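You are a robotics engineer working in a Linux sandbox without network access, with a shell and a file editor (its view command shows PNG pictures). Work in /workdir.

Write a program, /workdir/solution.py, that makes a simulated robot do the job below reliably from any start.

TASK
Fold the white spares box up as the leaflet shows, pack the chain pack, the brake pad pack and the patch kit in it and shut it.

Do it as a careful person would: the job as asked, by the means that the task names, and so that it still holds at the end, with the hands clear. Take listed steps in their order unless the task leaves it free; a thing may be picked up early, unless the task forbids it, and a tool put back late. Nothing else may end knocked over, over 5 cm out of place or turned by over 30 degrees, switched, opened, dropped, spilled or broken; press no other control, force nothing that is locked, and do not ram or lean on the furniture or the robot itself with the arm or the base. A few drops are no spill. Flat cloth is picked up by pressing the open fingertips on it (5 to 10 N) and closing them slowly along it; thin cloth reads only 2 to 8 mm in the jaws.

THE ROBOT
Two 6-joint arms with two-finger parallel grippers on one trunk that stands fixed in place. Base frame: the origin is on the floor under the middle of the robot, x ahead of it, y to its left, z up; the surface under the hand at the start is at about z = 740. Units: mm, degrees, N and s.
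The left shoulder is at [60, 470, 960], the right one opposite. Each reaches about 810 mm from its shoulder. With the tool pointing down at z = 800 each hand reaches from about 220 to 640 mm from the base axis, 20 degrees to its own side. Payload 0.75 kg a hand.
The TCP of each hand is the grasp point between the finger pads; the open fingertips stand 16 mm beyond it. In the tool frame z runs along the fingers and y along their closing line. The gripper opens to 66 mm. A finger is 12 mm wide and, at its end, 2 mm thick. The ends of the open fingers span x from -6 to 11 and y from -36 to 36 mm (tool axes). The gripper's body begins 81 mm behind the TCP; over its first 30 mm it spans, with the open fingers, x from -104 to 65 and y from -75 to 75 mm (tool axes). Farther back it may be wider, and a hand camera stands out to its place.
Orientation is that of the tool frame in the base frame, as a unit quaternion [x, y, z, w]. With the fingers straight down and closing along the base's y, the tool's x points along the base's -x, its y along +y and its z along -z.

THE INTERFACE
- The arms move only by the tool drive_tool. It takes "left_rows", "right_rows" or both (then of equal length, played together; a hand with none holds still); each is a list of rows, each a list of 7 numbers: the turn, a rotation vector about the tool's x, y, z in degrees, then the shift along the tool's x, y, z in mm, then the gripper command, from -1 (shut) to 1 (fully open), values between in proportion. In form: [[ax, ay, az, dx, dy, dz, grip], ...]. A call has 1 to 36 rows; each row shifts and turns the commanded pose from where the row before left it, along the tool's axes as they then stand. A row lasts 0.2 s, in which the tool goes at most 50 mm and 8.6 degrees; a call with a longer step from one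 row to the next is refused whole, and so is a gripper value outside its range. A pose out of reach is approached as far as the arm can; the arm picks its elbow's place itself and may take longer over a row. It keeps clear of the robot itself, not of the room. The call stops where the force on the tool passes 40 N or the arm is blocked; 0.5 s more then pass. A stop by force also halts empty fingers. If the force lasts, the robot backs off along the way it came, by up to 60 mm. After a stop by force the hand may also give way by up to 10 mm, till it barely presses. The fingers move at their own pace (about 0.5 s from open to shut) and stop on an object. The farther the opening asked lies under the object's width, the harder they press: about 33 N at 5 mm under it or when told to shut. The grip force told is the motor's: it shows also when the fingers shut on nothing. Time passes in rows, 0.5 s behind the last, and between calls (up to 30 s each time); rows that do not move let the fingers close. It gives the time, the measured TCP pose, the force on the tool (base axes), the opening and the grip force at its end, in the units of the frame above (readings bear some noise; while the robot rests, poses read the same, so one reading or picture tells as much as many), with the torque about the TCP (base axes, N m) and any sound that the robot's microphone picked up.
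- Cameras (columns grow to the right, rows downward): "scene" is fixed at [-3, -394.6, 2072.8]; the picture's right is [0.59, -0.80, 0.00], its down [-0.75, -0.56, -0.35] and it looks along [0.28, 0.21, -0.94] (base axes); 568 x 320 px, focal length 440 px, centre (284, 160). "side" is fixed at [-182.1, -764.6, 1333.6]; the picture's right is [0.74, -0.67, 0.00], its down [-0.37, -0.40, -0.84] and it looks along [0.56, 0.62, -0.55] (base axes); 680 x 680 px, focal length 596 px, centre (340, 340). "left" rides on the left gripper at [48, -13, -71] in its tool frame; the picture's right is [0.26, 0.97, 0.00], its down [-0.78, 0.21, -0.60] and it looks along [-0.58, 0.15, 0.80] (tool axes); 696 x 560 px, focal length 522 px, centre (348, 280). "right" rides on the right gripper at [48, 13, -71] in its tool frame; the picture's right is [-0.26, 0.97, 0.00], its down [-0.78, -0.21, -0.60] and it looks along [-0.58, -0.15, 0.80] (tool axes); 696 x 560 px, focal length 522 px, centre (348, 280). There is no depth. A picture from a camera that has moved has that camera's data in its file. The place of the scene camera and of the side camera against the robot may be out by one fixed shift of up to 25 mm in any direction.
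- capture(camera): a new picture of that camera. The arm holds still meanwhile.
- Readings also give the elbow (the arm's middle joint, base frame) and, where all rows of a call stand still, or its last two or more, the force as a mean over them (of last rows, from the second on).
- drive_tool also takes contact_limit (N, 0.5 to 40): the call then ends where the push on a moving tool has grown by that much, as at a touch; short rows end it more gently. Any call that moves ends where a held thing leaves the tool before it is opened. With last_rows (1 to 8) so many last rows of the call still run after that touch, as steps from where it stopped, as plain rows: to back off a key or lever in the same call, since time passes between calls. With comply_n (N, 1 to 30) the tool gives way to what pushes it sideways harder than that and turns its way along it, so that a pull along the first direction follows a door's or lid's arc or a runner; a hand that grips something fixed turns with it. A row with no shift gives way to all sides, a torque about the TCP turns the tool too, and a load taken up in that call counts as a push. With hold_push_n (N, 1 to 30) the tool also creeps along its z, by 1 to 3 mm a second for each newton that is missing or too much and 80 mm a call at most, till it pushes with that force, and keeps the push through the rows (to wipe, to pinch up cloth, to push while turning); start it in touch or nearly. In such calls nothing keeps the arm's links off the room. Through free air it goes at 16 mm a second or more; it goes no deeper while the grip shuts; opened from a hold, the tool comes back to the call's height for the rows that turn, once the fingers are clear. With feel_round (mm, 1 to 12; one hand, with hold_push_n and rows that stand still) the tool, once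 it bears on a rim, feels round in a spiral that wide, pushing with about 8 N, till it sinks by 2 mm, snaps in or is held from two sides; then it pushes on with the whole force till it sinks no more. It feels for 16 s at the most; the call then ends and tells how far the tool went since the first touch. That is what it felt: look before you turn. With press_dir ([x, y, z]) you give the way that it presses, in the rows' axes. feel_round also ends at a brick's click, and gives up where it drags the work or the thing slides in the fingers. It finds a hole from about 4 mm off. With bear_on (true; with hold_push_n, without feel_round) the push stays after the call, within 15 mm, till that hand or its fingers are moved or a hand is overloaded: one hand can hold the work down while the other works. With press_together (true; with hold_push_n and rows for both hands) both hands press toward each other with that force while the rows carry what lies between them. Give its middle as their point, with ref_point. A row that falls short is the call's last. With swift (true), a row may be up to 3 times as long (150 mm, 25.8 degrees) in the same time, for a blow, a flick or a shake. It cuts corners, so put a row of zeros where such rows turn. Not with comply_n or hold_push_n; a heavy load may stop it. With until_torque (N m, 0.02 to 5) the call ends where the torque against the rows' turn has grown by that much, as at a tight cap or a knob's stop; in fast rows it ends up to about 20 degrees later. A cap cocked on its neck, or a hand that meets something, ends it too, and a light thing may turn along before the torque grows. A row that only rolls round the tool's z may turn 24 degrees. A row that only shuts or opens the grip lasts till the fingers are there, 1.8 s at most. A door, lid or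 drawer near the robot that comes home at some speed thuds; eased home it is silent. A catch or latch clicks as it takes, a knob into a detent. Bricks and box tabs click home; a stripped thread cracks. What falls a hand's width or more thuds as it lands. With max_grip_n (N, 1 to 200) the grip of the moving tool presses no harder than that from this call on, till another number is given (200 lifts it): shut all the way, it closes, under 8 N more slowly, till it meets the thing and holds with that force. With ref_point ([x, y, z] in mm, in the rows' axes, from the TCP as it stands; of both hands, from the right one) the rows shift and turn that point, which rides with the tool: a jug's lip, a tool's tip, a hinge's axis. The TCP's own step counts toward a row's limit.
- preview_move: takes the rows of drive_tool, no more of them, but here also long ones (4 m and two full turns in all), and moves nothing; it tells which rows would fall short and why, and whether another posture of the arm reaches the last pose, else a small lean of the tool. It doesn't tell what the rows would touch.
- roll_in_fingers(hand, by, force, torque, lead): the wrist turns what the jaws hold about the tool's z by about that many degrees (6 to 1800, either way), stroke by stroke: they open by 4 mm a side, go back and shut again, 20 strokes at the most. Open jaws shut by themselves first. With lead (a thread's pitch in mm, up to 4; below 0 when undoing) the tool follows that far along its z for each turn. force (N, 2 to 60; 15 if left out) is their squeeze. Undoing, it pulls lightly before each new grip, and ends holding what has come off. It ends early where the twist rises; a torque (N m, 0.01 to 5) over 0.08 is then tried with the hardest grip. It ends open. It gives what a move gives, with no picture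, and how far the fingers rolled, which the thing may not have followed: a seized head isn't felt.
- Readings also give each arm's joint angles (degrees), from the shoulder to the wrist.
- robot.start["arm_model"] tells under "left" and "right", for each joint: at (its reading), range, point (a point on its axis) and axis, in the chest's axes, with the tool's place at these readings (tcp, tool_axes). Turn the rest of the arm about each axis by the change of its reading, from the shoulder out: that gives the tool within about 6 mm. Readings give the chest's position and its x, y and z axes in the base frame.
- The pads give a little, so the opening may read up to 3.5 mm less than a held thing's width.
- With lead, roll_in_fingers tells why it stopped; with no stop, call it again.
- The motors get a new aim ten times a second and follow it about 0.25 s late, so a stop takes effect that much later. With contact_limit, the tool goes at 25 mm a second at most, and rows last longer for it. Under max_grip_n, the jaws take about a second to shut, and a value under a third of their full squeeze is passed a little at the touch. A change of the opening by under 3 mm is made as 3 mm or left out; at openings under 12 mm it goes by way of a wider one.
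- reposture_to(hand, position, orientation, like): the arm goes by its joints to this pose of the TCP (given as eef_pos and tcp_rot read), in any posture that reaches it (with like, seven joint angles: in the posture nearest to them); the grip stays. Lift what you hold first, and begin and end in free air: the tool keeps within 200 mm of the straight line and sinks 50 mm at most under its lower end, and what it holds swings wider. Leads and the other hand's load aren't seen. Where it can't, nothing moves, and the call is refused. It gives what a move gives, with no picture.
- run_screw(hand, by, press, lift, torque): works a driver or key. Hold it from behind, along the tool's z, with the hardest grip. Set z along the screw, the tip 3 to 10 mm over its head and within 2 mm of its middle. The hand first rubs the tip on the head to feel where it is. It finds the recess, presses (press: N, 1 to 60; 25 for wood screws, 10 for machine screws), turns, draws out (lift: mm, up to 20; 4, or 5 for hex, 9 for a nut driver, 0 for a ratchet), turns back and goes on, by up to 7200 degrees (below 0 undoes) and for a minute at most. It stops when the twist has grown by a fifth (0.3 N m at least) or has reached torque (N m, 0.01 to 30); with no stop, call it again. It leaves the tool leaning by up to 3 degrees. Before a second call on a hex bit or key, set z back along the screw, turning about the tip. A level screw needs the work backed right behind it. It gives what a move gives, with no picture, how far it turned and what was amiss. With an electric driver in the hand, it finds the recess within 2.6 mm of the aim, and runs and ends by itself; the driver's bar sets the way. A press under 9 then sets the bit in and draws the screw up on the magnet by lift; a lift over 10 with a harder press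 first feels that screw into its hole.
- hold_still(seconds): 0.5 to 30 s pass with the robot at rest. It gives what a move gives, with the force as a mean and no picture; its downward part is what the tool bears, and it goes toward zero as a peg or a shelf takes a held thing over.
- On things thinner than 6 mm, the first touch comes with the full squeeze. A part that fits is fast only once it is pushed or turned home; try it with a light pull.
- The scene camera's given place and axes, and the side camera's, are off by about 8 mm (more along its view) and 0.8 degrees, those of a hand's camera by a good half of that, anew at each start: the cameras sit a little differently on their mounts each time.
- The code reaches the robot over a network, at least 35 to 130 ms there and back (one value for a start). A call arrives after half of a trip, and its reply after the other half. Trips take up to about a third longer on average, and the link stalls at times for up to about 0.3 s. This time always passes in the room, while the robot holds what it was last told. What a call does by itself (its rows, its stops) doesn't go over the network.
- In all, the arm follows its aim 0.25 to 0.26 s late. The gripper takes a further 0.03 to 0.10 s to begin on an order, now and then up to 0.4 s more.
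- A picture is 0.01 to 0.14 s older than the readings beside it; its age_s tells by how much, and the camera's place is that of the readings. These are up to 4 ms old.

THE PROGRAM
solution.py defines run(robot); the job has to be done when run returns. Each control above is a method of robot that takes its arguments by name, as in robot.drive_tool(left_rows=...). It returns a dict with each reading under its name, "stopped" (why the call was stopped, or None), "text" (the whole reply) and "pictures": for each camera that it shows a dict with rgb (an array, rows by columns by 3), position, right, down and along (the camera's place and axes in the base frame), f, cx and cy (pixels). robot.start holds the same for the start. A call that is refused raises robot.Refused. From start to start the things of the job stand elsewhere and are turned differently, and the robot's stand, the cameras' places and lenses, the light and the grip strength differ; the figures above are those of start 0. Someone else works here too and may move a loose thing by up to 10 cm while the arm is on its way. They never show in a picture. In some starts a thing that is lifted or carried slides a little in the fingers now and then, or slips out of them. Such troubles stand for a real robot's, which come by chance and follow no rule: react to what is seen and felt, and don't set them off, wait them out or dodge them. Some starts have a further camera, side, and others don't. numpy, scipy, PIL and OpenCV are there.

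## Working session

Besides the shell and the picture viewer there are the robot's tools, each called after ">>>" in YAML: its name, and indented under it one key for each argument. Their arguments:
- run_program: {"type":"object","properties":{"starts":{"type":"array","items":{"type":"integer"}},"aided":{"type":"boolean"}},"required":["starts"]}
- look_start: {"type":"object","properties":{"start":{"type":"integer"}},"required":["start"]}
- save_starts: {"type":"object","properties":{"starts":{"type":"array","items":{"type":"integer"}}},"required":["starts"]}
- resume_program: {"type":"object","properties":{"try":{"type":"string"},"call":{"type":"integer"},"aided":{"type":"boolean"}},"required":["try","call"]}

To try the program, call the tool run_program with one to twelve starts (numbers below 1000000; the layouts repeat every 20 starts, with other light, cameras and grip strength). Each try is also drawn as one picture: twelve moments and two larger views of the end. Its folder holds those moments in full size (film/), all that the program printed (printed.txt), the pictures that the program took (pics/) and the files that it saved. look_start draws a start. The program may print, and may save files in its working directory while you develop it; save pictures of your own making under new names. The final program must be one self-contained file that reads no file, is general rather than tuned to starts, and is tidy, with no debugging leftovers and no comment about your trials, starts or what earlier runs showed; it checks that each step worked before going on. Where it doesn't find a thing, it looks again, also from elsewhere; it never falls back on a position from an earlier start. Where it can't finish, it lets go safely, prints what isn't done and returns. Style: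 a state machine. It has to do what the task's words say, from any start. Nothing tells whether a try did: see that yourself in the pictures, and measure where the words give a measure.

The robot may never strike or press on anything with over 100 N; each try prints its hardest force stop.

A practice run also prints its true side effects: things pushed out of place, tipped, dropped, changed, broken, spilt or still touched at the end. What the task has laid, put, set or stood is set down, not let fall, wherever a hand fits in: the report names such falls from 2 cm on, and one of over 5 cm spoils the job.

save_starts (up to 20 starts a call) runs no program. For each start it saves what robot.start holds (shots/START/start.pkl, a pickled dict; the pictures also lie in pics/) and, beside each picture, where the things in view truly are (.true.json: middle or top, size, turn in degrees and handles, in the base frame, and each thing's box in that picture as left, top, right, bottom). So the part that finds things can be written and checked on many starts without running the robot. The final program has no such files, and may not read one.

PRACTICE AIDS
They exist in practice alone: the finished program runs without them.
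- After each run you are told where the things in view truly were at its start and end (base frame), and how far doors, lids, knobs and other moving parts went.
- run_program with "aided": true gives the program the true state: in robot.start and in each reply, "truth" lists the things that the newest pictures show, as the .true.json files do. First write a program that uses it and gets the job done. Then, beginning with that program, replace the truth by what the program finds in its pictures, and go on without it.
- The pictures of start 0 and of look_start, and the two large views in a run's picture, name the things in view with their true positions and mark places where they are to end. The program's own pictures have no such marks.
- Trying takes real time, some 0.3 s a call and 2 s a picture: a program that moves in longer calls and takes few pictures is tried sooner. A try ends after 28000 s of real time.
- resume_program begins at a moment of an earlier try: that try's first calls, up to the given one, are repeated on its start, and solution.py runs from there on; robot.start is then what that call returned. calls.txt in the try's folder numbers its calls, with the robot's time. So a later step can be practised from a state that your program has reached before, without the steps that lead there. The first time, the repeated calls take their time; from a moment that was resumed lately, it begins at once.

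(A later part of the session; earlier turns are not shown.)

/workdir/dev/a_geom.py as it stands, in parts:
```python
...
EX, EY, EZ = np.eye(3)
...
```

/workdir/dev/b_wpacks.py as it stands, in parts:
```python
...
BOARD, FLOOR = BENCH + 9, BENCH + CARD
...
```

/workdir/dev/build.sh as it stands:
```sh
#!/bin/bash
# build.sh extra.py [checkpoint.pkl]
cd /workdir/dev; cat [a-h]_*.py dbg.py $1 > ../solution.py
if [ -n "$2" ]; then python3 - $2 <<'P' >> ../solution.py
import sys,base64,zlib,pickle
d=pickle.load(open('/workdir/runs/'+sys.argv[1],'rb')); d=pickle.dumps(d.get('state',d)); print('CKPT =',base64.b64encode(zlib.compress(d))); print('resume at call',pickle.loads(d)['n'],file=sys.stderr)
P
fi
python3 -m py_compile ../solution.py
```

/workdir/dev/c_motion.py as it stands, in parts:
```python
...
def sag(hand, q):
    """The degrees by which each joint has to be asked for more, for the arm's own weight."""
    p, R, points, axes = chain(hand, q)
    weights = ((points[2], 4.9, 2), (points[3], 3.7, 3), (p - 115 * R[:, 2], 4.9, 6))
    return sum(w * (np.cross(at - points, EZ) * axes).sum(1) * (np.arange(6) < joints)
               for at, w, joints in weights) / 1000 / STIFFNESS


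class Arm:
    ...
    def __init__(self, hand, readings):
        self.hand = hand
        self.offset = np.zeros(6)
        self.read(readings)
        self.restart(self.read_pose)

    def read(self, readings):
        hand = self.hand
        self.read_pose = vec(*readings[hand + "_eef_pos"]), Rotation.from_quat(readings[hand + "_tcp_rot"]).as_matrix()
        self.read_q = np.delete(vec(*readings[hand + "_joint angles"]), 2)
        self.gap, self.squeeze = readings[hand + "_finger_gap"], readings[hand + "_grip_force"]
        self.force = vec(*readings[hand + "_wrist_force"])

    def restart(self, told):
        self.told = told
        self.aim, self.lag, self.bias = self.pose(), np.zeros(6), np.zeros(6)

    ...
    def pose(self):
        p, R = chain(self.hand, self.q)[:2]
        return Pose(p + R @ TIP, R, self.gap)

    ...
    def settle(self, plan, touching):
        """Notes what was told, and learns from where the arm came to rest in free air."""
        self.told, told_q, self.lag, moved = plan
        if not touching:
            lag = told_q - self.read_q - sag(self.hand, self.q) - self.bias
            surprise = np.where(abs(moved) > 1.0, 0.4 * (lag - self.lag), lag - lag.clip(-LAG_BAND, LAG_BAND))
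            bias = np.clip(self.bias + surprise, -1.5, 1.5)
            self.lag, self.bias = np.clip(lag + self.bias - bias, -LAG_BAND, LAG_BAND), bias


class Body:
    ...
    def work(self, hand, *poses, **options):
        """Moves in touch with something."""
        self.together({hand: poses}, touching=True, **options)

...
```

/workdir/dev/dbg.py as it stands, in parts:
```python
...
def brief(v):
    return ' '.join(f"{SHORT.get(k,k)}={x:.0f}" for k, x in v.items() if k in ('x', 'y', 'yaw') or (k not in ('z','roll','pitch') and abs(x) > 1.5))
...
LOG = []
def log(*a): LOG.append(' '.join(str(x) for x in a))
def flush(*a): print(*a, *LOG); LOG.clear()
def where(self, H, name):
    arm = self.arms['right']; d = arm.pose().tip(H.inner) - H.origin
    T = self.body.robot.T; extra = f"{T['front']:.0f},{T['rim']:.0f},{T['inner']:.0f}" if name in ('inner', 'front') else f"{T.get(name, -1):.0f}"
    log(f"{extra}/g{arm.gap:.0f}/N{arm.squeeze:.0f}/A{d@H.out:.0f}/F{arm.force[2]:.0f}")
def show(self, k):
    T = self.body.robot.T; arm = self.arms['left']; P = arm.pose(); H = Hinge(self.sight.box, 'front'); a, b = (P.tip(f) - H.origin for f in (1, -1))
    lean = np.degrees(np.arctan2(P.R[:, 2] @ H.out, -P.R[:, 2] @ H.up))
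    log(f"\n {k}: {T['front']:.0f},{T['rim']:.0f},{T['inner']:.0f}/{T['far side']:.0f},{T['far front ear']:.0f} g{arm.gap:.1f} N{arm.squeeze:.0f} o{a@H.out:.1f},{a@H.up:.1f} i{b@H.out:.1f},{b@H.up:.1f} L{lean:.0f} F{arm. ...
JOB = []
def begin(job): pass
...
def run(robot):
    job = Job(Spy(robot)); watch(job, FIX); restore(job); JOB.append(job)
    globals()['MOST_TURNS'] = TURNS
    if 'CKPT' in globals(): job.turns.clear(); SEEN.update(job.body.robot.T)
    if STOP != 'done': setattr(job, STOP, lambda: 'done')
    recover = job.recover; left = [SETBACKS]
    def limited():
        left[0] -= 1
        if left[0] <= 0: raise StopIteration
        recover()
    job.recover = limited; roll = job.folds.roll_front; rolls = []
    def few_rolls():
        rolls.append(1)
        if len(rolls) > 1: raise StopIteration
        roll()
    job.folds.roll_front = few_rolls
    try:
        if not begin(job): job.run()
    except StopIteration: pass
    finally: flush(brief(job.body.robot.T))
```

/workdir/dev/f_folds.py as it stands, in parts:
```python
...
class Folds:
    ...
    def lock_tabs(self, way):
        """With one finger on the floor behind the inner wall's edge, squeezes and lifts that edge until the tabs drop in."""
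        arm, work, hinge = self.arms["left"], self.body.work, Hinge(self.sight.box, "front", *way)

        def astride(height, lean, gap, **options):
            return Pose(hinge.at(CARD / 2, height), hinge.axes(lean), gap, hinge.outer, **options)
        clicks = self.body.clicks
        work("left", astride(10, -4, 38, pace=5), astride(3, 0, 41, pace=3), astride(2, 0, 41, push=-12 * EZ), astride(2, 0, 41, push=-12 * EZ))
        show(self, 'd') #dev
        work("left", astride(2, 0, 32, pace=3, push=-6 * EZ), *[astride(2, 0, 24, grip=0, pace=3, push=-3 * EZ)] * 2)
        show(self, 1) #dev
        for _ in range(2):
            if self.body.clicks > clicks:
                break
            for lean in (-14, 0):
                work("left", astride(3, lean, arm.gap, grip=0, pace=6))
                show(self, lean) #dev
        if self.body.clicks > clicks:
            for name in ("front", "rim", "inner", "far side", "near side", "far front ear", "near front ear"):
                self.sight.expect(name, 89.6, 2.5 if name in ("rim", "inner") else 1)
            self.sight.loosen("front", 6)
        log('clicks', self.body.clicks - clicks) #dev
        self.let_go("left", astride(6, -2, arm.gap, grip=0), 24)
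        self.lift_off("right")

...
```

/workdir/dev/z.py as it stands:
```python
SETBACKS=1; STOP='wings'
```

```bash
cd /workdir/dev; python3 - <<'E'
s=open('c_motion.py').read()
s=s.replace("""        self.offset = np.zeros(6)
        self.read(readings)""","""        self.offset, self.bias = np.zeros(6), np.zeros(6)
        self.read(readings)""")
s=s.replace("self.aim, self.lag, self.bias = self.pose(), np.zeros(6), np.zeros(6)","self.aim, self.lag = self.pose(), np.zeros(6)")
s=s.replace("""            lag = told_q - self.read_q - sag(self.hand, self.q) - self.bias
""","""            LAGS.append((self.hand, self.q, told_q - self.read_q - sag(self.hand, self.q), moved, self.bias, self.force)) #dev
            lag = told_q - self.read_q - sag(self.hand, self.q) - self.bias
""")
open('c_motion.py','w').write(s)
s=open('f_folds.py').read()
s=s.replace("""        for _ in range(2):
            if self.body.clicks > clicks:
                break
            for lean in (-14, 0):
                work("left", astride(3, lean, arm.gap, grip=0, pace=6))
                show(self, lean) #dev
""","""        for lean, press in ((-14, 0), (-1, 12)) * 5:
            if self.body.clicks > clicks:
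                break
            work("left", astride(3, lean, arm.gap, grip=0, push=-press * EZ, pace=6))
            show(self, lean) #dev
""")
open('f_folds.py','w').write(s)
d=open('dbg.py').read()
d=d.replace("JOB = []","JOB, LAGS = [], []").replace("    finally: flush(brief(job.body.robot.T))","    finally: flush(brief(job.body.robot.T)); pickle.dump(LAGS, open('lags.pkl', 'wb'))")
d=d.replace("if len(rolls) > 1: raise","if len(rolls) > 2: raise")
open('dbg.py','w').write(d)
E
cat g_pack.py; echo "SETBACKS=3; STOP='done'" > z.py; ./build.sh z.py 073_start1/ck_wings.pkl
```

```text
# ---------------------------------------------------------------- packing

BERTHS = {"chain pack": (54, 0), "brake pad pack": (-56, 8), "patch kit": (-2, 8)}
GRIP_DEPTH, GENTLE = 11, 12
OVER_WALLS = BENCH + 84         # with the fingertips this high, a held pack passes over the box's walls
GOOD_FIT = 0.66


def gripping(pack, tilt, gap, toward, **options):
    """The left hand across a pack's width, leaning along it toward this side, its larger camera underneath."""
    along = pack.R[:, 0] * np.sign(pack.R[:, 0] @ toward)
    return Pose(pack.foot + (pack.size[2] - GRIP_DEPTH) * EZ, frame(-along * sin(tilt) - EZ * cos(tilt), np.cross(EZ, along)),
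                gap, **options)


class Packing:
    """Finding the packs and moving them with the left hand, while the right one looks on."""

    def __init__(self, lookout):
        self.lookout, self.body, self.sight, self.arm = lookout, lookout.body, lookout.sight, lookout.arms["left"]

    def in_box_frame(self, points):
        return ((points - self.sight.box.origin) @ self.sight.box.R)[..., :2]

    def seen_in(self, view, name):
        spot = spot_pack(view, name)
        if spot is None:
            return None
        within = (abs(self.in_box_frame(spot)) < (HALF_U, HALF_V)).all()
        pack = fit_pack(view, name, spot, (FLOOR,) if within else (BOARD, BENCH))
        t = self.body.robot.things.get(name) #dev
        if t and (within or pack.score > .5): log(f'{name[:2]}{view.camera[0]}{pack.score:.2f}', (pack.foot - vec(*t['centre'][:2], t['foot_top_z'][0])).round(), f"{wrap(2 * (pack.yaw - t['yaw'])) / 2:.0f}") #dev
        return pack if pack.score > GOOD_FIT else None

    def look_from(self, pose):
        self.body.travel("left", pose, SAFE)
        return self.sight.view("left")

    def find(self, name):
        """Looks for a pack with the scene camera and then closely, from several sides if need be."""
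        spot = spot_pack(self.sight.view("scene"), name)
        spots = [] if spot is None else [(spot, turn) for turn in (0, 40, -40)]
        spots += [(vec(x, y, BOARD + 70), 0) for y in (100, 260, -80) for x in (430, 310)]
        for spot, turn in spots:
            guess = Pack(name, vec(*spot[:2], BOARD), 90 + turn)
            pose = gripping(guess, 25, FULL_GAP, EY).shifted((spot[2] - BOARD + 110) * EZ)
            if self.arm.follow([pose]) is not None:
                pack = self.seen_in(self.look_from(pose), name)
                if pack:
                    return pack
        raise Setback(f"the {name} is not to be seen")

    def setting_down(self, name, tilt):
        """The hand's pose at a berth. Next to a side wall the pack is tipped, to keep the outer finger off the wall."""
        box, size, (u, v) = self.sight.box, PACKS[name], BERTHS[name]
        level = gripping(Pack(name, box.at(u, v, CARD), box["yaw"] + 90), tilt, size[1], box.v)
        side = np.sign(u) * (abs(u) > 40)
        edge, turn = box.at(u - side * size[1] / 2, v, CARD), rot(box.v, -15 * side)
        return Pose(edge + turn @ (level.tip() - edge), turn @ level.R, size[1], grip=0)

    def pick(self, name):
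        """Takes a pack in the way that suits its berth, and lifts it. Returns the hand's tilt."""
        pack = self.find(name)
        for _ in range(3):
            gap, toward = min(FULL_GAP, pack.size[1] + 18), unit(SHOULDER["left"] - pack.foot) + EY
            tilt = min((22, 28), key=lambda t: t + sum(self.arm.strain([pose.shifted(80 * EZ), pose]) for pose in (
                gripping(pack, t, gap, toward), self.setting_down(name, t))))
            above = gripping(pack, tilt, gap, toward).shifted(80 * EZ)
            again = self.seen_in(self.look_from(above), name) or self.find(name)
            moved, pack = np.linalg.norm(again.foot - pack.foot), again
            if moved < 20:
                break
        pose = gripping(pack, tilt, gap, toward, pace=10)
        self.body.move("left", pose.shifted(25 * EZ), pose)
        self.body.work("left", Pose(pose.tip(), pose.R, gap, grip=0), max_grip_n=GENTLE)
        self.check_grip(name)
        self.body.work("left", Pose(np.r_[pose.tip()[:2], OVER_WALLS], pose.R, pack.size[1], grip=0, pace=15))
        return tilt

    def check_grip(self, name):
        if not -5 < self.arm.gap - PACKS[name][1] < 3:
            log(f'g{self.arm.gap:.1f}') #dev
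            raise Setback(f"the {name} is not squarely between the fingers")

    def put(self, name, tilt):
        down = self.setting_down(name, tilt)
        self.check_grip(name)
        self.body.travel("left", down.shifted((OVER_WALLS - down.tip()[2]) * EZ), OVER_WALLS)
        self.check_grip(name)
        self.sight.stirred(1, 0.5)
        if self.sight.look("right") is False:
            self.sight.stirred(40, 10)
            self.sight.look("right", "scene")
        down = self.setting_down(name, tilt)
        self.body.move("left", down.shifted(68 * EZ), down.shifted(22 * EZ, 12))
        self.body.work("left", down.shifted(-0.5 * EZ, 6))
        log('err', self.sight.box.R.T @ (self.arm.pose().tip() - down.tip()), f'g{self.arm.gap:.1f}') #dev
        released = Pose(down.tip(), down.R, down.gap + 5, grip=down.gap + 5)
        self.body.work("left", released, released)
        self.sight.stirred(1.5, 0.7)
        self.body.move("left", backed_off(released, 20, 8), backed_off(released, 20).shifted(70 * EZ))

    def lies_well(self, pack):
        """Whether a pack lies on the box's floor, clear of the walls where the wings and the flap will come."""
        corners = self.in_box_frame(pack.corners())
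        return bool((corners > (-88, -77)).all() and (corners < (88, 69)).all())

    def packed(self, name):
        """Whether either hand's camera shows this pack well placed in the box."""
        box = self.sight.box
        pack = self.seen_in(self.sight.view("right"), name)
        if not pack or not self.lies_well(pack):
            above = Pose(box.at(0, 0, 165), frame(-box.v * sin(28) - EZ * cos(28), -box.u), FULL_GAP)
            pack = self.seen_in(self.look_from(above), name)
        return bool(pack) and self.lies_well(pack)resume at call 449
```

>>> resume_program:
  try: "073_start1"
  call: 449
  aided: true

```text
start 1: the program ran to its end; ended at 1726 s after 302 calls; force stops 0; side effects: none; picture: runs/074_start1/film.png
truly, at the start (base frame, mm): white spares box middle [431.0, -94.0, 741.0], turned 152.0 degrees; chain pack middle [488.0, 261.0, 759.0], turned -96.0 degrees; white spares box inside top [430.0, -96.0, 743.0], turned 152.0 degrees; brake pad pack middle [400.0, 273.0, 758.0], turned -99.0 degrees; patch kit middle [316.0, 284.0, 758.0], turned -103.0 degrees; white spares box right side middle [322.0, -37.0, 741.0], turned to 0.0 degrees (shut 90.0, open 0.0); spares board middle [400.0, 273.0, 744.0], turned -97.0 degrees; white spares box right back ear middle [272.0, -132.0, 741.0], turned to 0.0 degrees (shut 90.0, open 0.0); white spares box right front ear middle [372.0, 58.0, 741.0], turned to -0.0 degrees (shut 90.0, open 0.0); white spares box back wall middle [380.0, -190.0, 741.0], turned to -0.0 degrees (shut 90.0, open 0.0); white spares box front wall middle [481.0, 2.0, 741.0], turned to -0.0 degrees (shut 90.0, open 0.0); white spares box right lid wing middle [231.0, -231.0, 741.0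], turned to 0.0 degrees (shut 90.0, open 0.0); white spares box wall top middle [495.0, 28.0, 741.0], turned to -0.0 degrees (shut 90.0, open 0.0); white spares box inner wall middle [509.0, 54.0, 741.0], turned to -0.0 degrees (shut 90.0, open 0.0); white spares box lid middle [332.0, -281.0, 741.0], turned to -0.0 degrees (shut 90.0, open 0.0); white spares box left side middle [540.0, -152.0, 741.0], turned to 0.0 degrees (shut 90.0, open 0.0)
truly, at the end (base frame, mm): white spares box middle [350.0, -140.0, 741.0], turned 179.0 degrees; chain pack middle [406.0, -140.0, 753.0], turned -91.0 degrees; white spares box inside top [350.0, -142.0, 743.0], turned 179.0 degrees; brake pad pack middle [297.0, -131.0, 752.0], turned -90.0 degrees; white spares box back wall middle [349.0, -223.0, 768.0], turned to 87.6 degrees (shut 90.0, open 0.0); white spares box right back ear middle [282.0, -218.0, 768.0], turned to 89.5 degrees (shut 90.0, open 0.0); spares board middle [400.0, 273.0, 744.0], turned -97.0 degrees; white spares box left back ear middle [416.0, -220.0, 767.0], turned to 89.5 degrees (shut 90.0, open 0.0); white spares box lid middle [350.0, -147.0, 795.0], turned to 92.1 degrees (shut 90.0, open 0.0); white spares box right lid wing middle [259.0, -143.0, 774.0], turned to 92.7 degrees (shut 90.0, open 0.0); white spares box right side middle [254.0, -139.0, 768.0], turned to 90.0 degrees (shut 90.0, open 0.0); white spares box left lid wing middle [440.0, -145.0, 775.0], turned to 97.2 degrees (shut 90.0, open 0.0); white spares box wall top middle [351.0, -62.0, 795.0], turned to 83.3 degrees (shut 90.0, open 0.0); white spares box left side middle [446.0, -142.0, 768.0], turned to 91.2 degrees (shut 90.0, open 0.0); white spares box right front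 ear middle [284.0, -61.0, 768.0], turned to 89.6 degrees (shut 90.0, open 0.0); white spares box front wall middle [351.0, -58.0, 768.0], turned to 89.5 degrees (shut 90.0, open 0.0)
truly, parts that move: white spares box right side turns from 90 (shut) to 0 (open) degrees: 0 at the start, 0 to 90.1 on the way, 90 at the end; white spares box right back ear turns from 90 (shut) to 0 (open) degrees: 0 at the start, 0 to 93.3 on the way, 89.5 at the end; white spares box right front ear turns from 90 (shut) to 0 (open) degrees: -0 at the start, -0 to 90.1 on the way, 89.6 at the end; white spares box back wall turns from 90 (shut) to 0 (open) degrees: -0 at the start, -5 to 90.5 on the way, 87.6 at the end; white spares box front wall turns from 90 (shut) to 0 (open) degrees: -0 at the start, -0 to 89.7 on the way, 89.5 at the end; white spares box right lid wing turns from 90 (shut) to 0 (open) degrees: 0 at the start, 0 to 156.7 on the way, 92.7 at the end; white spares box wall top turns from 90 (shut) to 0 (open) degrees: -0 at the start, -0 to 97.2 on the way, 83.3 at the end; white spares box inner wall turns from 90 (shut) to 0 (open) degrees: -0 at the start, -0 to 108.1 on the way, 95.9 at the end
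456 carry  > x=400 yaw=-16 |
467 thumb FW  > y=-143 FW=6  s-1F15 6/g44/N0/A-13/F16
476 thumb FW  > yaw=-21 FW=8  s-1F15 8/g43/N0/A-14/F18
485 thumb FW  > x=394 y=-133 yaw=-24 FW=22  s-1F17 51/g45/N3/A-13/F15
493 carry  >  
502 thumb FW  > y=-127 yaw=-26 FW=32  s1F13 68/g38/N6/A-15/F17
510 carry  > x=401 y=-139 yaw=-20  <506r inner+5 >
519 thumb FW  > FW=66  s12F16 128/g15/N0/A-22/F18
527 fold_ FW  > x=386 y=-120 yaw=-29  a44 pk160 80/g23/N0/A-46/F-0
535 carry  > x=401 y=-138 yaw=-21 
543 fold_ FW  > x=395 y=-132 yaw=-24 FW=84  a47 pk163 141/g25/N1/A-48/F5
551 carry  > x=404 y=-137 yaw=-20 
559 fold_ FW  > FW=98  a50 pk166 164/g26/N0/A-52/F18
567 carry  > y=-142 yaw=1 
577 thumb NW  > x=412 NW=23  s5F22 53/g47/N11/A-7/F33
586 thumb NW  > NW=54  s1F25 104/g33/N0/A-19/F22
594 fold_ NW  > x=418 NW=93  a37 pk160 157/g20/N0/A-35/F10
== flap @596 t=1348
602 carry  > x=387 
611 thumb flap  > x=392 y=-125 flap=18  s8F26 45/g41/N12/A-7/F14
620 thumb flap  > x=396 y=-105 flap=34  s6F26 66/g38/N6/A-9/F16
628 carry  > x=385 y=-137 
637 thumb flap  > y=-128 flap=64  s5F31 125/g17/N0/A-15/F16
== lid @639 t=1442
645 carry  > x=350 yaw=-3 |
664 lift_  > y=-124 back=22 
673 raise  > back=42  90,12,62/y-124 [-3.  1.]
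675  >  |
== packs @679 t=1560
== shut @728 t=1636 chl1.18 [-2. -1.  0.] 0 chl1.23 [-1. -1.  0.] 0 err [ 0.7 -1.7  1.8] g51.4 chr0.91 [-3. -2.  0.] 0 brl1.21 [-0. -1.  0.] 0 brl1.26 [-1. -1.  0.] 0 err [ 2.8 -2.6  3.4] g46.6 brr1.15 [-2. -1.  0.] 0 pal0.95 [-2. -0.  0.] 0 pal1.12 [-1. -1.  0.] 1 err [ 1.6 -2.3  1.4] g35.4 par1.02 [-2. -2.  0.] -0 chr0.94 [-1. -2.  0.] 0 brr1.10 [-1. -1.  0.] -1 par1.02 [-2. -2.  0.] -0
745 shut_  > y=-140 back=85 lid=92 flap=88 | 1:90,62,62/y-122 [-2.  0.] 2:85,69,112/y-122 [10.  2.] 3:85,86,92/y-139 [8. 1.] <749lr lid-19 > FIX lid-19
== done @749 t=1716
The box is folded, packed and shut.
x=350 y=-140 yaw=-1 NS=90 NBE=90 NFE=90 back=88 front=90 NW=93 rim=83 inner=96 lid=92 FS=91 FW=97 FBE=90 flap=88 FFE=90
```

View /workdir/runs/074_start1/film.png

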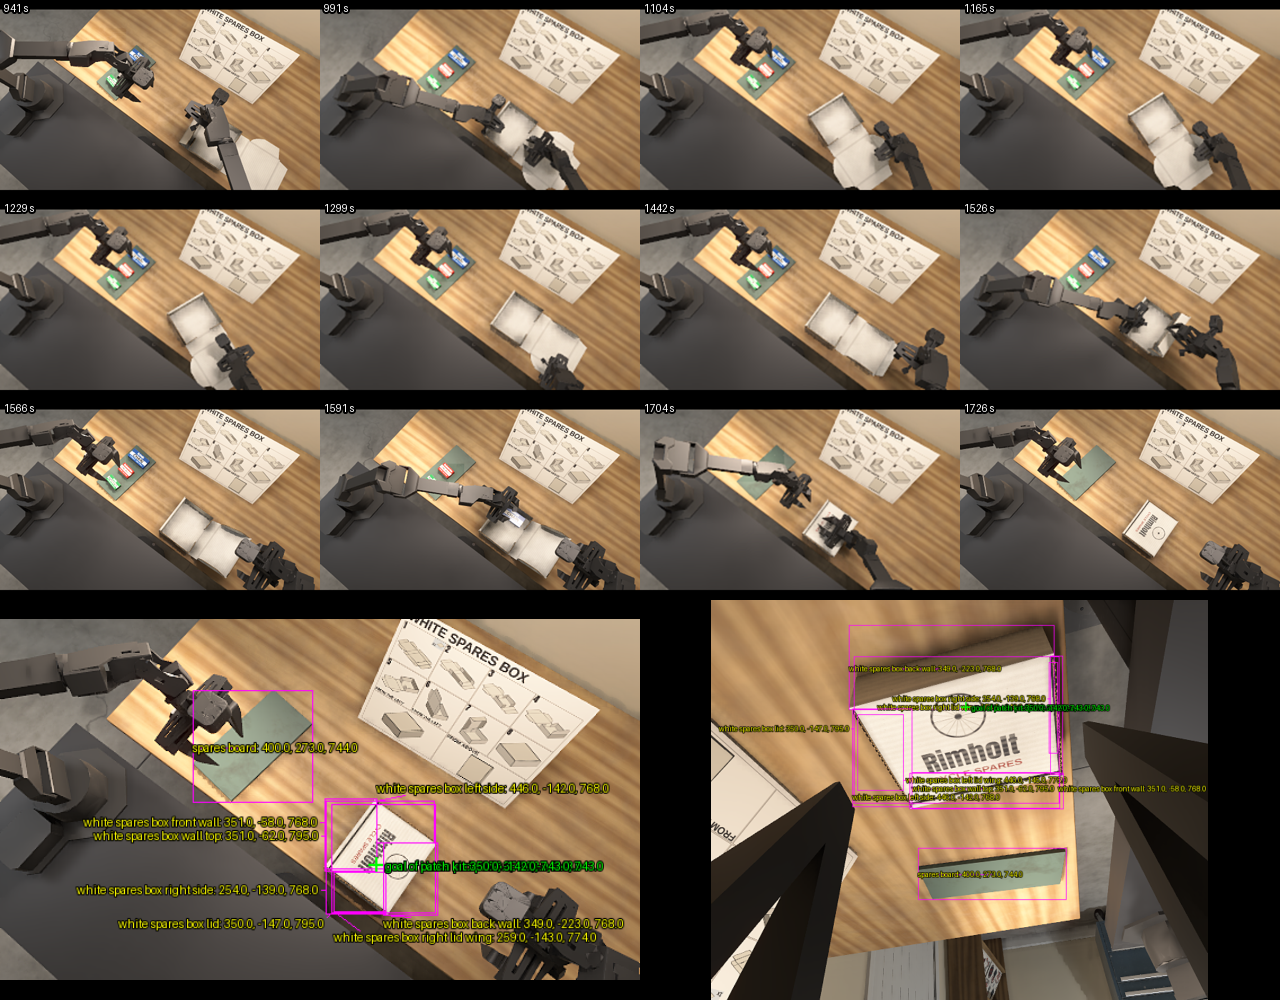

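```bash
cd /workdir/dev; cat b_vision.py; cat bench.py replay.py
```

```text
# ---------------------------------------------------------------- pictures

def sample(image, pixels, order=1):
    return map_coordinates(image, [pixels[..., 1] - 0.5, pixels[..., 0] - 0.5], order=order, cval=np.nan)


class View:
    """A picture with its camera's pose, which is uncertain by `doubt` (mm, degrees) about `pivot`."""

    def __init__(self, picture, R, position, pivot=None, doubt=(3.0, 0.5)):
        self.rgb = picture["rgb"].astype(np.float32)
        self.f, self.centre = picture["f"], vec(picture["cx"], picture["cy"])
        self.R0, self.position0 = R, np.asarray(position, float)
        self.pivot = self.position0 if pivot is None else pivot
        self.doubt = np.repeat(np.asarray(doubt, float), 3)
        self.hidden = np.zeros(self.rgb.shape[:2], np.float32)
        self.card = cv2.GaussianBlur(np.log(self.rgb[..., 2] + 25), (0, 0), 0.8)
        self.correct(np.zeros(6))

    def correct(self, error):
        self.error = error
        turn = from_rotvec(error[3:])
        self.R = turn @ self.R0
        self.position = self.pivot + turn @ (self.position0 - self.pivot) + error[:3]

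    def project(self, points):
        c = (points - self.position) @ self.R
        return self.centre + self.f * c[..., :2] / np.maximum(c[..., 2:], 1.0)

    def on_plane(self, pixels, z):
        pixels = (np.asarray(pixels, float) - self.centre) / self.f
        rays = np.concatenate([pixels, np.ones(pixels.shape[:-1] + (1,))], -1) @ self.R.T
        return self.position + rays * (z - self.position[2]) / rays[..., 2:]

    def hide(self, parts, margin):
        """Marks what these convex parts cover."""
        mask = np.zeros(self.hidden.shape, np.uint8)
        for part in parts:
            depth = (part - self.position) @ self.R[:, 2] - 8
            ahead, behind = np.flatnonzero(depth > 0), np.flatnonzero(depth <= 0)
            if len(ahead):
                cuts = [part[i] + (part[j] - part[i]) * depth[i] / (depth[i] - depth[j]) for i in ahead for j in behind]
                pixels = self.project(np.vstack([part[ahead], *cuts])).clip(-2e4, 2e4)
                cv2.fillConvexPoly(mask, cv2.convexHull(pixels.astype(np.int32)), 1)
        self.hidden = np.maximum(self.hidden, cv2.dilate(mask, np.ones((2 * margin + 1,) * 2, np.uint8)))

    def shows(self, pixels):
        return sample(self.hidden, pixels, 0) == 0


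def edge_peaks(image, pixels, normals, reach, polarity):
    """The three strongest steps along each normal: their offsets and strengths."""
    offsets = np.arange(-reach - 1, reach + 1.1, 0.5 if reach < 12 else 1.0)
    step = offsets[1] - offsets[0]
    slope = np.gradient(sample(image, pixels[:, None] + normals[:, None] * offsets[:, None]), step, axis=1)
    slope = np.nan_to_num(np.where(polarity[:, None] == 0, abs(slope), slope * polarity[:, None]))
    before, here, after = slope[:, :-2], slope[:, 1:-1], slope[:, 2:]
    peaks = np.where((here > before) & (here >= after) & (here > 0), here, 0)
    best = np.argsort(-peaks, axis=1)[:, :3]
    before, here, after, strength = (np.take_along_axis(a, best, 1) for a in (before, here, after, peaks))
    shift = 0.5 * (before - after) / np.minimum(before - 2 * here + after, -1e-9)
    return offsets[1:-1][best] + step * shift.clip(-1, 1), strength


# ---------------------------------------------------------------- where a hand's camera really sits

MOUNT = {hand: (frame(vec(-0.5772, -0.153 * s, 0.8021), vec(-0.7753, -0.2057 * s, -0.5971)), vec(48.1, 12.7 * s, -70.7))
         for hand, s in MIRROR.items()}
FINGER_EDGES = [((5.8, 0.18, 16.68), (-0.7, 0.08, 16.48)), ((7.8, 3.1, 14.7), (13.7, 14.7, -13.3)),
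                ((-3.1, 0.3, 14.0), (-14.7, 3.5, -18.6))]


def find_mount(hand, picture, gap):
    """The camera's pose in the tool frame, from the outlines of the open fingers, and the share that fits."""
    t = np.linspace(0, 1, 12)[:, None]
    points = np.vstack([np.add(a, np.subtract(b, a) * t) for a, b in FINGER_EDGES]) + (0, gap / 2, 0)
    along = np.repeat([unit(np.subtract(b, a)) for a, b in FINGER_EDGES], len(t), 0)
    points, along = (np.vstack([a * (1, -1, 1), a]) for a in (points, along))
    view = View(picture, *MOUNT[hand], doubt=(3.5, 0.4))
    bright = cv2.GaussianBlur(np.log(view.rgb.max(2) + 25), (0, 0), 0.8)
    pixels = view.project(points)
    middles = np.repeat(pixels.reshape(2, -1, 2).mean(1), len(points) // 2, 0)
    normals = unit((view.project(points + 0.1 * along) - pixels)[:, ::-1] * (-1, 1))
    normals *= np.sign(((pixels - middles) * normals).sum(1))[:, None]
    coarse = cv2.GaussianBlur(bright, (0, 0), 2.5)
    shifts = cuboid(*[np.arange(-12, 12.1, 1.0)] * 3)
    tried = view.project(points[::2] - shifts[:, None])
    steps = np.nan_to_num(sample(coarse, tried + 4 * normals[::2]) - sample(coarse, tried - 4 * normals[::2]))
    view.correct(np.r_[shifts[np.tanh(3 * steps).sum(1).argmax()], 0, 0, 0])
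    for reach in (10, 5, 3):
        pixels = view.project(points)
        offsets, strength = edge_peaks(bright, pixels, normals, reach, np.ones(len(points)))
        found = pixels + normals * offsets[:, :1]
        for _ in range(4):
            miss = ((found - view.project(points)) * normals).sum(1)
            weight = (strength[:, 0] > 0.02) / (1 + (4 * miss / reach) ** 2) ** 2 / 0.4 ** 2
            J = view_jacobian(view, points, pixel_gradient(view, points, normals))
            H = J.T @ (J * weight[:, None]) + np.diag(view.doubt ** -2)
            view.correct(view.error + np.linalg.solve(H, J.T @ (weight * miss) - view.error / view.doubt ** 2))
    return (view.R, view.position), np.mean((abs(miss) < 1.2) & (strength[:, 0] > 0.02))


def pixel_gradient(view, points, normals):
    """How far each point's picture moves along its normal when the point moves."""
    c = (points - view.position) @ view.R
    inward = -(normals * c[:, :2]).sum(1) / c[:, 2]
    return np.column_stack([normals, inward]) * (view.f / c[:, 2:]) @ view.R.T


def view_jacobian(view, points, gradient):
    return -np.hstack([gradient, np.radians(np.cross(points - view.pivot, gradient))])


# ---------------------------------------------------------------- fitting the box to pictures

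def make_edge_points():
    """Points along the panels' outlines: panel, flat place, outward direction and the crease they lie on, if any."""
    rows = []
    for index, (name, (_, _, _, outline)) in enumerate(PANELS.items()):
        creases = [c for c in CREASES if c == name or PANELS[c][0] == name]
        for loop in [outline] + (SLOTS if name == "base" else []):
            for a, b in zip(loop, np.roll(loop, -1, 0)):
                length, along = np.linalg.norm(b - a), unit(b - a)
                on = [c for c in creases if max(abs(np.cross(vec(*p, CARD / 2) - PANELS[c][1], PANELS[c][2])[2])
                                                for p in (a, b)) < 0.1]
                if length > 8:
                    for t in np.linspace(3, length - 3, max(2, int(length / 5))):
                        rows.append((index, *(a + along * t), along[1], -along[0], CREASES.index(on[0]) if on else -1))
    rows = np.array(rows)
    flat = np.column_stack([rows[:, 1:3], np.full(len(rows), CARD / 2)])
    return rows[:, 0].astype(int), flat, np.column_stack([rows[:, 3:5], np.zeros(len(rows))]), rows[:, 5].astype(int)


EDGE_PANEL, EDGE_FLAT, EDGE_OUT, EDGE_CREASE = make_edge_points()


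def carries(crease, panel):
    return panel is not None and (panel == crease or carries(crease, PANELS[panel][0]))


CARRIED = {crease: np.array([carries(crease, panel) for panel in PANELS]) for crease in CREASES}


def inside(outline, points):
    a, b = outline, np.roll(outline, -1, 0)
    x, y = points[:, :1], points[:, 1:2]
    crosses = (a[:, 1] > y) != (b[:, 1] > y)
    return (crosses & (x < a[:, 0] + (y - a[:, 1]) * (b[:, 0] - a[:, 0]) / (b[:, 1] - a[:, 1] + 1e-9))).sum(1) % 2 == 1


def first_hit(box, eye, targets):
    """For each ray from the eye through a target: how far beyond the target it meets card, and which panel."""
    distance = np.linalg.norm(targets - eye, axis=1)
    rays = (targets - eye) / distance[:, None]
    nearest, which = np.full(len(targets), np.inf), np.full(len(targets), -1)
    for index, (name, (R, t)) in enumerate(box.placed.items()):
        start, local = (eye - t) @ R, rays @ R
        outline = PANELS[name][3]
        for w in (0, CARD):
            length = (w - start[2]) / np.where(abs(local[:, 2]) < 1e-6, 1e-6, local[:, 2])
            spot = start[:2] + local[:, :2] * length[:, None]
            hit = (length > 0) & (length < nearest) & (spot > outline.min(0)).all(1) & (spot < outline.max(0)).all(1)
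            hit[hit] = inside(outline, spot[hit])
            if name == "base":
                hit[hit] = ~(inside(SLOTS[0], spot[hit]) | inside(SLOTS[1], spot[hit]))
            nearest[hit], which[hit] = length[hit], index
    return nearest - distance, which


def place(box, panels, flat):
    R, t = (np.array(a)[panels] for a in zip(*box.placed.values()))
    return np.einsum("nij,nj->ni", R, flat) + t


class Edges:
    """The outlines of the box's faces that a view should show."""

    def __init__(self, box, view, everywhere=False):
        panel, flat, out, crease = EDGE_PANEL, EDGE_FLAT, EDGE_OUT, EDGE_CREASE
        middle = place(box, panel, flat)
        outward = place(box, panel, flat + out) - middle
        up = place(box, panel, flat + EZ) - middle
        to_eye = unit(view.position - middle)
        facing = (up * to_eye).sum(1)
        flat = flat + EZ * (np.sign(facing) * CARD / 2)[:, None]
        points = place(box, panel, flat)
        pixels = view.project(points)
        keep = (abs(facing) > 0.06) & ((points - view.position) @ view.R[:, 2] > 20) & (crease < 0)
        keep &= everywhere | view.shows(pixels)
        panel, flat, points, pixels, outward, up, to_eye = (a[keep] for a in (panel, flat, points, pixels, outward, up, to_eye))
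        normals = unit((view.project(points + np.cross(up, outward)) - pixels)[:, ::-1] * (-1, 1))
        normals *= np.sign(((view.project(points + outward) - pixels) * normals).sum(1))[:, None]
        clear = first_hit(box, view.position, points - 0.6 * outward)[0] > -1.0
        across = unit(outward - to_eye * (outward * to_eye).sum(1)[:, None])
        beyond, behind = first_hit(box, view.position, points + 1.2 * across)
        cut_face = (outward * to_eye).sum(1) > 0.3
        clear &= beyond > -2.0
        clear &= (behind < 0) | (behind == panel) | (beyond > 4) | cut_face
        self.polarity = np.where((behind < 0) | cut_face, -1, 0)[clear]
        self.panel, self.flat, self.points, self.outward, self.pixels, self.normals = (
            a[clear] for a in (panel, flat, points, across, pixels, normals))


def box_jacobian(box, panels, points, gradient):
    columns = [gradient, np.radians(np.cross(points - box.origin, gradient))]
    for name in CREASES:
        point, axis = box.crease(name)
        columns.append(np.radians((np.cross(axis, points - point) * gradient).sum(1)) * CARRIED[name][panels])
    return np.column_stack(columns)


def search_bench(box, view, reach, turn, step):
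    """The place on the bench, within this reach and turn, where the box's outline fits the picture best."""
    edges = Edges(box, view, everywhere=True)
    chosen = np.flatnonzero(edges.polarity)
    chosen = chosen[::max(1, len(chosen) // 120)]
    points, outward = edges.points[chosen] - box.origin, edges.outward[chosen]
    depth = max(100.0, (box.origin - view.position) @ view.R[:, 2])
    blurred = cv2.GaussianBlur(view.card, (0, 0), max(0.8, 0.45 * step * view.f / depth))
    blurred[view.hidden > 0] = np.nan
    offsets = np.arange(-(reach // step), reach // step + 1) * step
    shifts = cuboid(offsets, offsets, (0,))
    best = (-np.inf, None)
    turn_step = step / 3.5
    for angle in np.arange(-(turn // turn_step), turn // turn_step + 1) * turn_step:
        R = rot(EZ, angle)
        within, without = (sample(blurred, view.project(box.origin + (points + side * outward) @ R.T + shifts[:, None]), 0)
                           for side in (-step, step))
        scores = np.nan_to_num(np.tanh(4 * (within - without)) - 0.25).sum(1)
        if scores.max() > best[0]:
            best = (scores.max(), vec(*shifts[scores.argmax(), :2], angle))
    return best[1]


BOX_VALUES = Box.POSE + CREASES
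CAMERAS = HANDS + ("scene", "side")
OF_CAMERA = {name: slice(len(BOX_VALUES) + 6 * k, len(BOX_VALUES) + 6 * k + 6) for k, name in enumerate(CAMERAS)}


def box_of(values):
    return Box(**dict(zip(BOX_VALUES, values)))


class Fit:
    """Refines a belief (the box's values and the cameras' errors, with their covariance) on the edges in some views.

    Each view has a `camera`, and a `basis` that turns a change of that camera's six values into one of its pose.
    """

    def __init__(self, values, covariance, views, start, reaches):
        self.prior, self.views, count = values, views, len(values)
        stiffness = np.diag(np.concatenate([np.zeros(count)] + [view.doubt ** -2.0 for view in views]))
        stiffness[:count, :count] = np.linalg.inv(covariance)
        x = self.apply(np.r_[start - values, np.zeros(6 * len(views))])
        for reach in reaches:
            found = [self.candidates(view, reach) for view in views]
            for scale in reach * vec(0.6, 0.4, 0.27, 0.2):
                terms = [self.terms(k, *found[k], scale) for k in range(len(views))]
                J, miss, weight, self.hit = (np.concatenate(parts) for parts in zip(*terms))
                H = stiffness + J.T @ (J * weight[:, None])
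                x = self.apply(x + np.linalg.solve(H, J.T @ (weight * miss) - stiffness @ x))
        self.covariance = np.linalg.inv(H)[:count, :count]
        self.edges = [edges for edges, _, _ in found] #dev
        self.panel = np.concatenate([edges.panel for edges, _, _ in found])
        self.outline = np.concatenate([edges.polarity != 0 for edges, _, _ in found])
        self.count, self.sought = int((self.hit & self.outline).sum()), int(self.outline.sum())
        self.share = self.count / max(1, self.sought)
        self.surprise = x @ stiffness @ x
        self.merit = self.hit.sum() - 0.7 * (self.sought - self.count) - 0.25 * (~self.hit & ~self.outline).sum() - self.surprise / 2

    def apply(self, x):
        count = len(self.prior)
        self.values = self.prior + x[:count]
        self.box = box_of(self.values)
        for view, own in zip(self.views, x[count:].reshape(-1, 6)):
            view.correct(view.basis @ x[OF_CAMERA[view.camera]] + own)
        return x

    def candidates(self, view, reach):
        edges = Edges(self.box, view)
        offsets, strength = edge_peaks(view.card, edges.pixels, edges.normals, reach, edges.polarity)
        ends = edges.pixels[:, None] + edges.normals[:, None] * offsets[..., None]
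        return edges, offsets, np.where(view.shows(ends), np.clip((strength - 0.006) / 0.03, 0, 1), 0)

    def terms(self, k, edges, offsets, strength, scale):
        """For each edge point of a view: how it moves with the values, its miss, its weight, and whether it was found."""
        view, count = self.views[k], len(self.prior)
        points = place(self.box, edges.panel, edges.flat)
        slack = 0.4 * view.f / np.linalg.norm(points - view.position, axis=1)
        misses = offsets - ((view.project(points) - edges.pixels) * edges.normals).sum(1)[:, None]
        spread = np.hypot(scale, slack)
        weights = strength / (1 + (misses / spread[:, None]) ** 2) ** 2
        best = weights.argmax(1)[:, None]
        miss, weight, seen = (np.take_along_axis(a, best, 1)[:, 0] for a in (misses, weights, strength))
        gradient = pixel_gradient(view, points, edges.normals)
        J = np.zeros((len(points), count + 6 * len(self.views)))
        J[:, :len(BOX_VALUES)] = box_jacobian(self.box, edges.panel, points, gradient)
        J[:, count + 6 * k:count + 6 * k + 6] = by_view = view_jacobian(view, points, gradient)
        J[:, OF_CAMERA[view.camera]] = by_view @ view.basis
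        return J, miss, weight / (2 * spread) ** 2, (abs(miss) < 1.0 + 1.5 * slack) & (seen > 0.1)

    def bears_out(self, crease):
        """Whether the edges of what hangs on this crease were found."""
        own = CARRIED[crease][self.panel]
        return self.hit[own].sum() >= max(6, 0.6 * (own & self.outline).sum())
"""bench.py [-v] run-glob ... : refits logged looks unseeded; lists those that fail or end wrong"""
import sys,os
os.environ['OMP_NUM_THREADS']='1'; os.environ['OPENBLAS_NUM_THREADS']='1'
from replay import *
from multiprocessing import Pool
def one(p):
    S,d=load(p); T=d['T']
    def err(): return {k:S.box[k]-x for k,x in T.items() if k!='tilt' and abs(S.box[k]-x)>max(4 if k in 'xy' else 1.5 if k=='yaw' else 5,0)}
    e0=err(); d0={k:S.doubt(k) for k in e0}; t=time.process_time(); ok=S.look(*d['pics'],**d['kw']); t=time.process_time()-t; e1=err(); f=S.fit
    bad={k:x for k,x in e1.items() if abs(x)>3*S.doubt(k) and (k not in e0 or abs(e0[k])<3.5*d0[k])}
    s=lambda e,dd: ' '.join(f'{SHORT.get(k,k)}{x:+.0f}~{dd(k):.0f}' for k,x in e.items())
    return bool(ok),bool(bad),t,f"{p.split('/')[-2].replace('_start','s')}/{p[-7:-4]}{''.join(c[0] for c in d['pics'])} {ok} {f.count} {f.share:.2f} | {s(e0,d0.get) if len(e0)<7 else 'many'} | {s(e1,S.doubt) if ok else ''}"
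if __name__=='__main__':
    cv2.setNumThreads(1)
    ps=sorted(p for g in sys.argv[1:] if g[0]!='-' for p in glob.glob(f'/workdir/runs/{g}/look_*.pkl'))
    R=Pool(2).map(one,ps)
    for ok,bad,t,s in R:
        if '-q' not in sys.argv and (not ok or bad or '-v' in sys.argv): print(s)
    print(len(R),'looks; nofit',sum(not r[0] for r in R),'wrong',sum(r[0] and r[1] for r in R),'mean s',round(np.mean([r[2] for r in R]),2))
"""replay.py out.png run/look_NNN.pkl ... : refits logged looks offline and draws them"""
import sys,glob,types
src=''.join(open(f).read() for f in sorted(glob.glob('/workdir/dev/[a-h]_*.py'))+['/workdir/dev/dbg.py']); exec(compile(src,'sol','exec'))
def load(path):
    d=pickle.load(open(path if path.startswith('/') else '/workdir/runs/'+path,'rb')); st=d['state']
    if 'pic' in d: d['pics']={d['camera']:d['pic']}; d['kw']={'least':12}
    pics={c:{**p,'rgb':cv2.imdecode(p['rgb'],1)} for c,p in d['pics'].items()}
    robot=types.SimpleNamespace(T={},capture=lambda camera:{'pictures':pics})
    body=types.SimpleNamespace(robot=robot,arms={})
    for h in HANDS:
        a=Arm.__new__(Arm); a.aim=Pose.__new__(Pose); body.arms[h]=a
    S=Sight.__new__(Sight); S.body=body
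    job=types.SimpleNamespace(body=body,sight=S); load_state(job,st)
    return S,d
def errors(box,T): return ' '.join(f'{SHORT.get(k,k)}{box[k]-x:+.1f}' for k,x in T.items() if k!='tilt' and abs(box[k]-x)>(1.9 if k in('x','y') else .7 if k=='yaw' else 2.5))
if __name__=='__main__':
    ims=[]
    for p in sys.argv[2:]:
        if '.pkl' not in p: a,b=p.split('/'); p=glob.glob(f'/workdir/runs/{a}*/look_{b}.pkl')[0]
        S,d=load(p); before=errors(S.box,d['T']); ok=S.look(*d['pics'],**d['kw']); f=S.fit
        print(p[14:],ok,f.count,round(f.share,2),round(f.surprise),'| before',before,'| after',errors(f.box,d['T']))
        ims+=[cv2.resize(im,(464,373),interpolation=cv2.INTER_AREA) if len(ims)+len(sys.argv)>4 else cv2.resize(im,(696,560)) for im in overlay(f)]
    n=3 if len(sys.argv)>4 else 2; ims=[cv2.resize(im,(464,373) if n==3 else (696,560)) for im in ims]
    while len(ims)%n: ims.append(ims[0]*0)
    Image.fromarray(np.vstack([np.hstack(ims[i:i+n]) for i in range(0,len(ims),n)])).save(sys.argv[1])
```

```bash
cd /workdir/dev; python3 - <<'E'
d=open('dbg.py').read()
d=d.replace("def flush(*a): print(*a, *LOG); LOG.clear()","""def flush(*a):
    with open('log.txt', 'a') as f: _print(*a, *LOG, file=f)
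    LOG.clear()
_print = print
def print(*a):
    if str(a[0]).startswith('Trying again'): log('!!', str(a[0]).split(': ', 1)[1][:110].replace('the force on the tool passed its limit at', 'FORCE'))
    else: _print(*a)""")
open('dbg.py','w').write(d)
E
cat > pr.sh <<'E'
#!/bin/bash
# pr.sh run [width] : the log
cut -c1-${2:-150} /workdir/runs/$1*/log.txt
E
echo "SETBACKS=12; STOP='done'" > z.py; ./build.sh z.py
```

```text
(no output)
```

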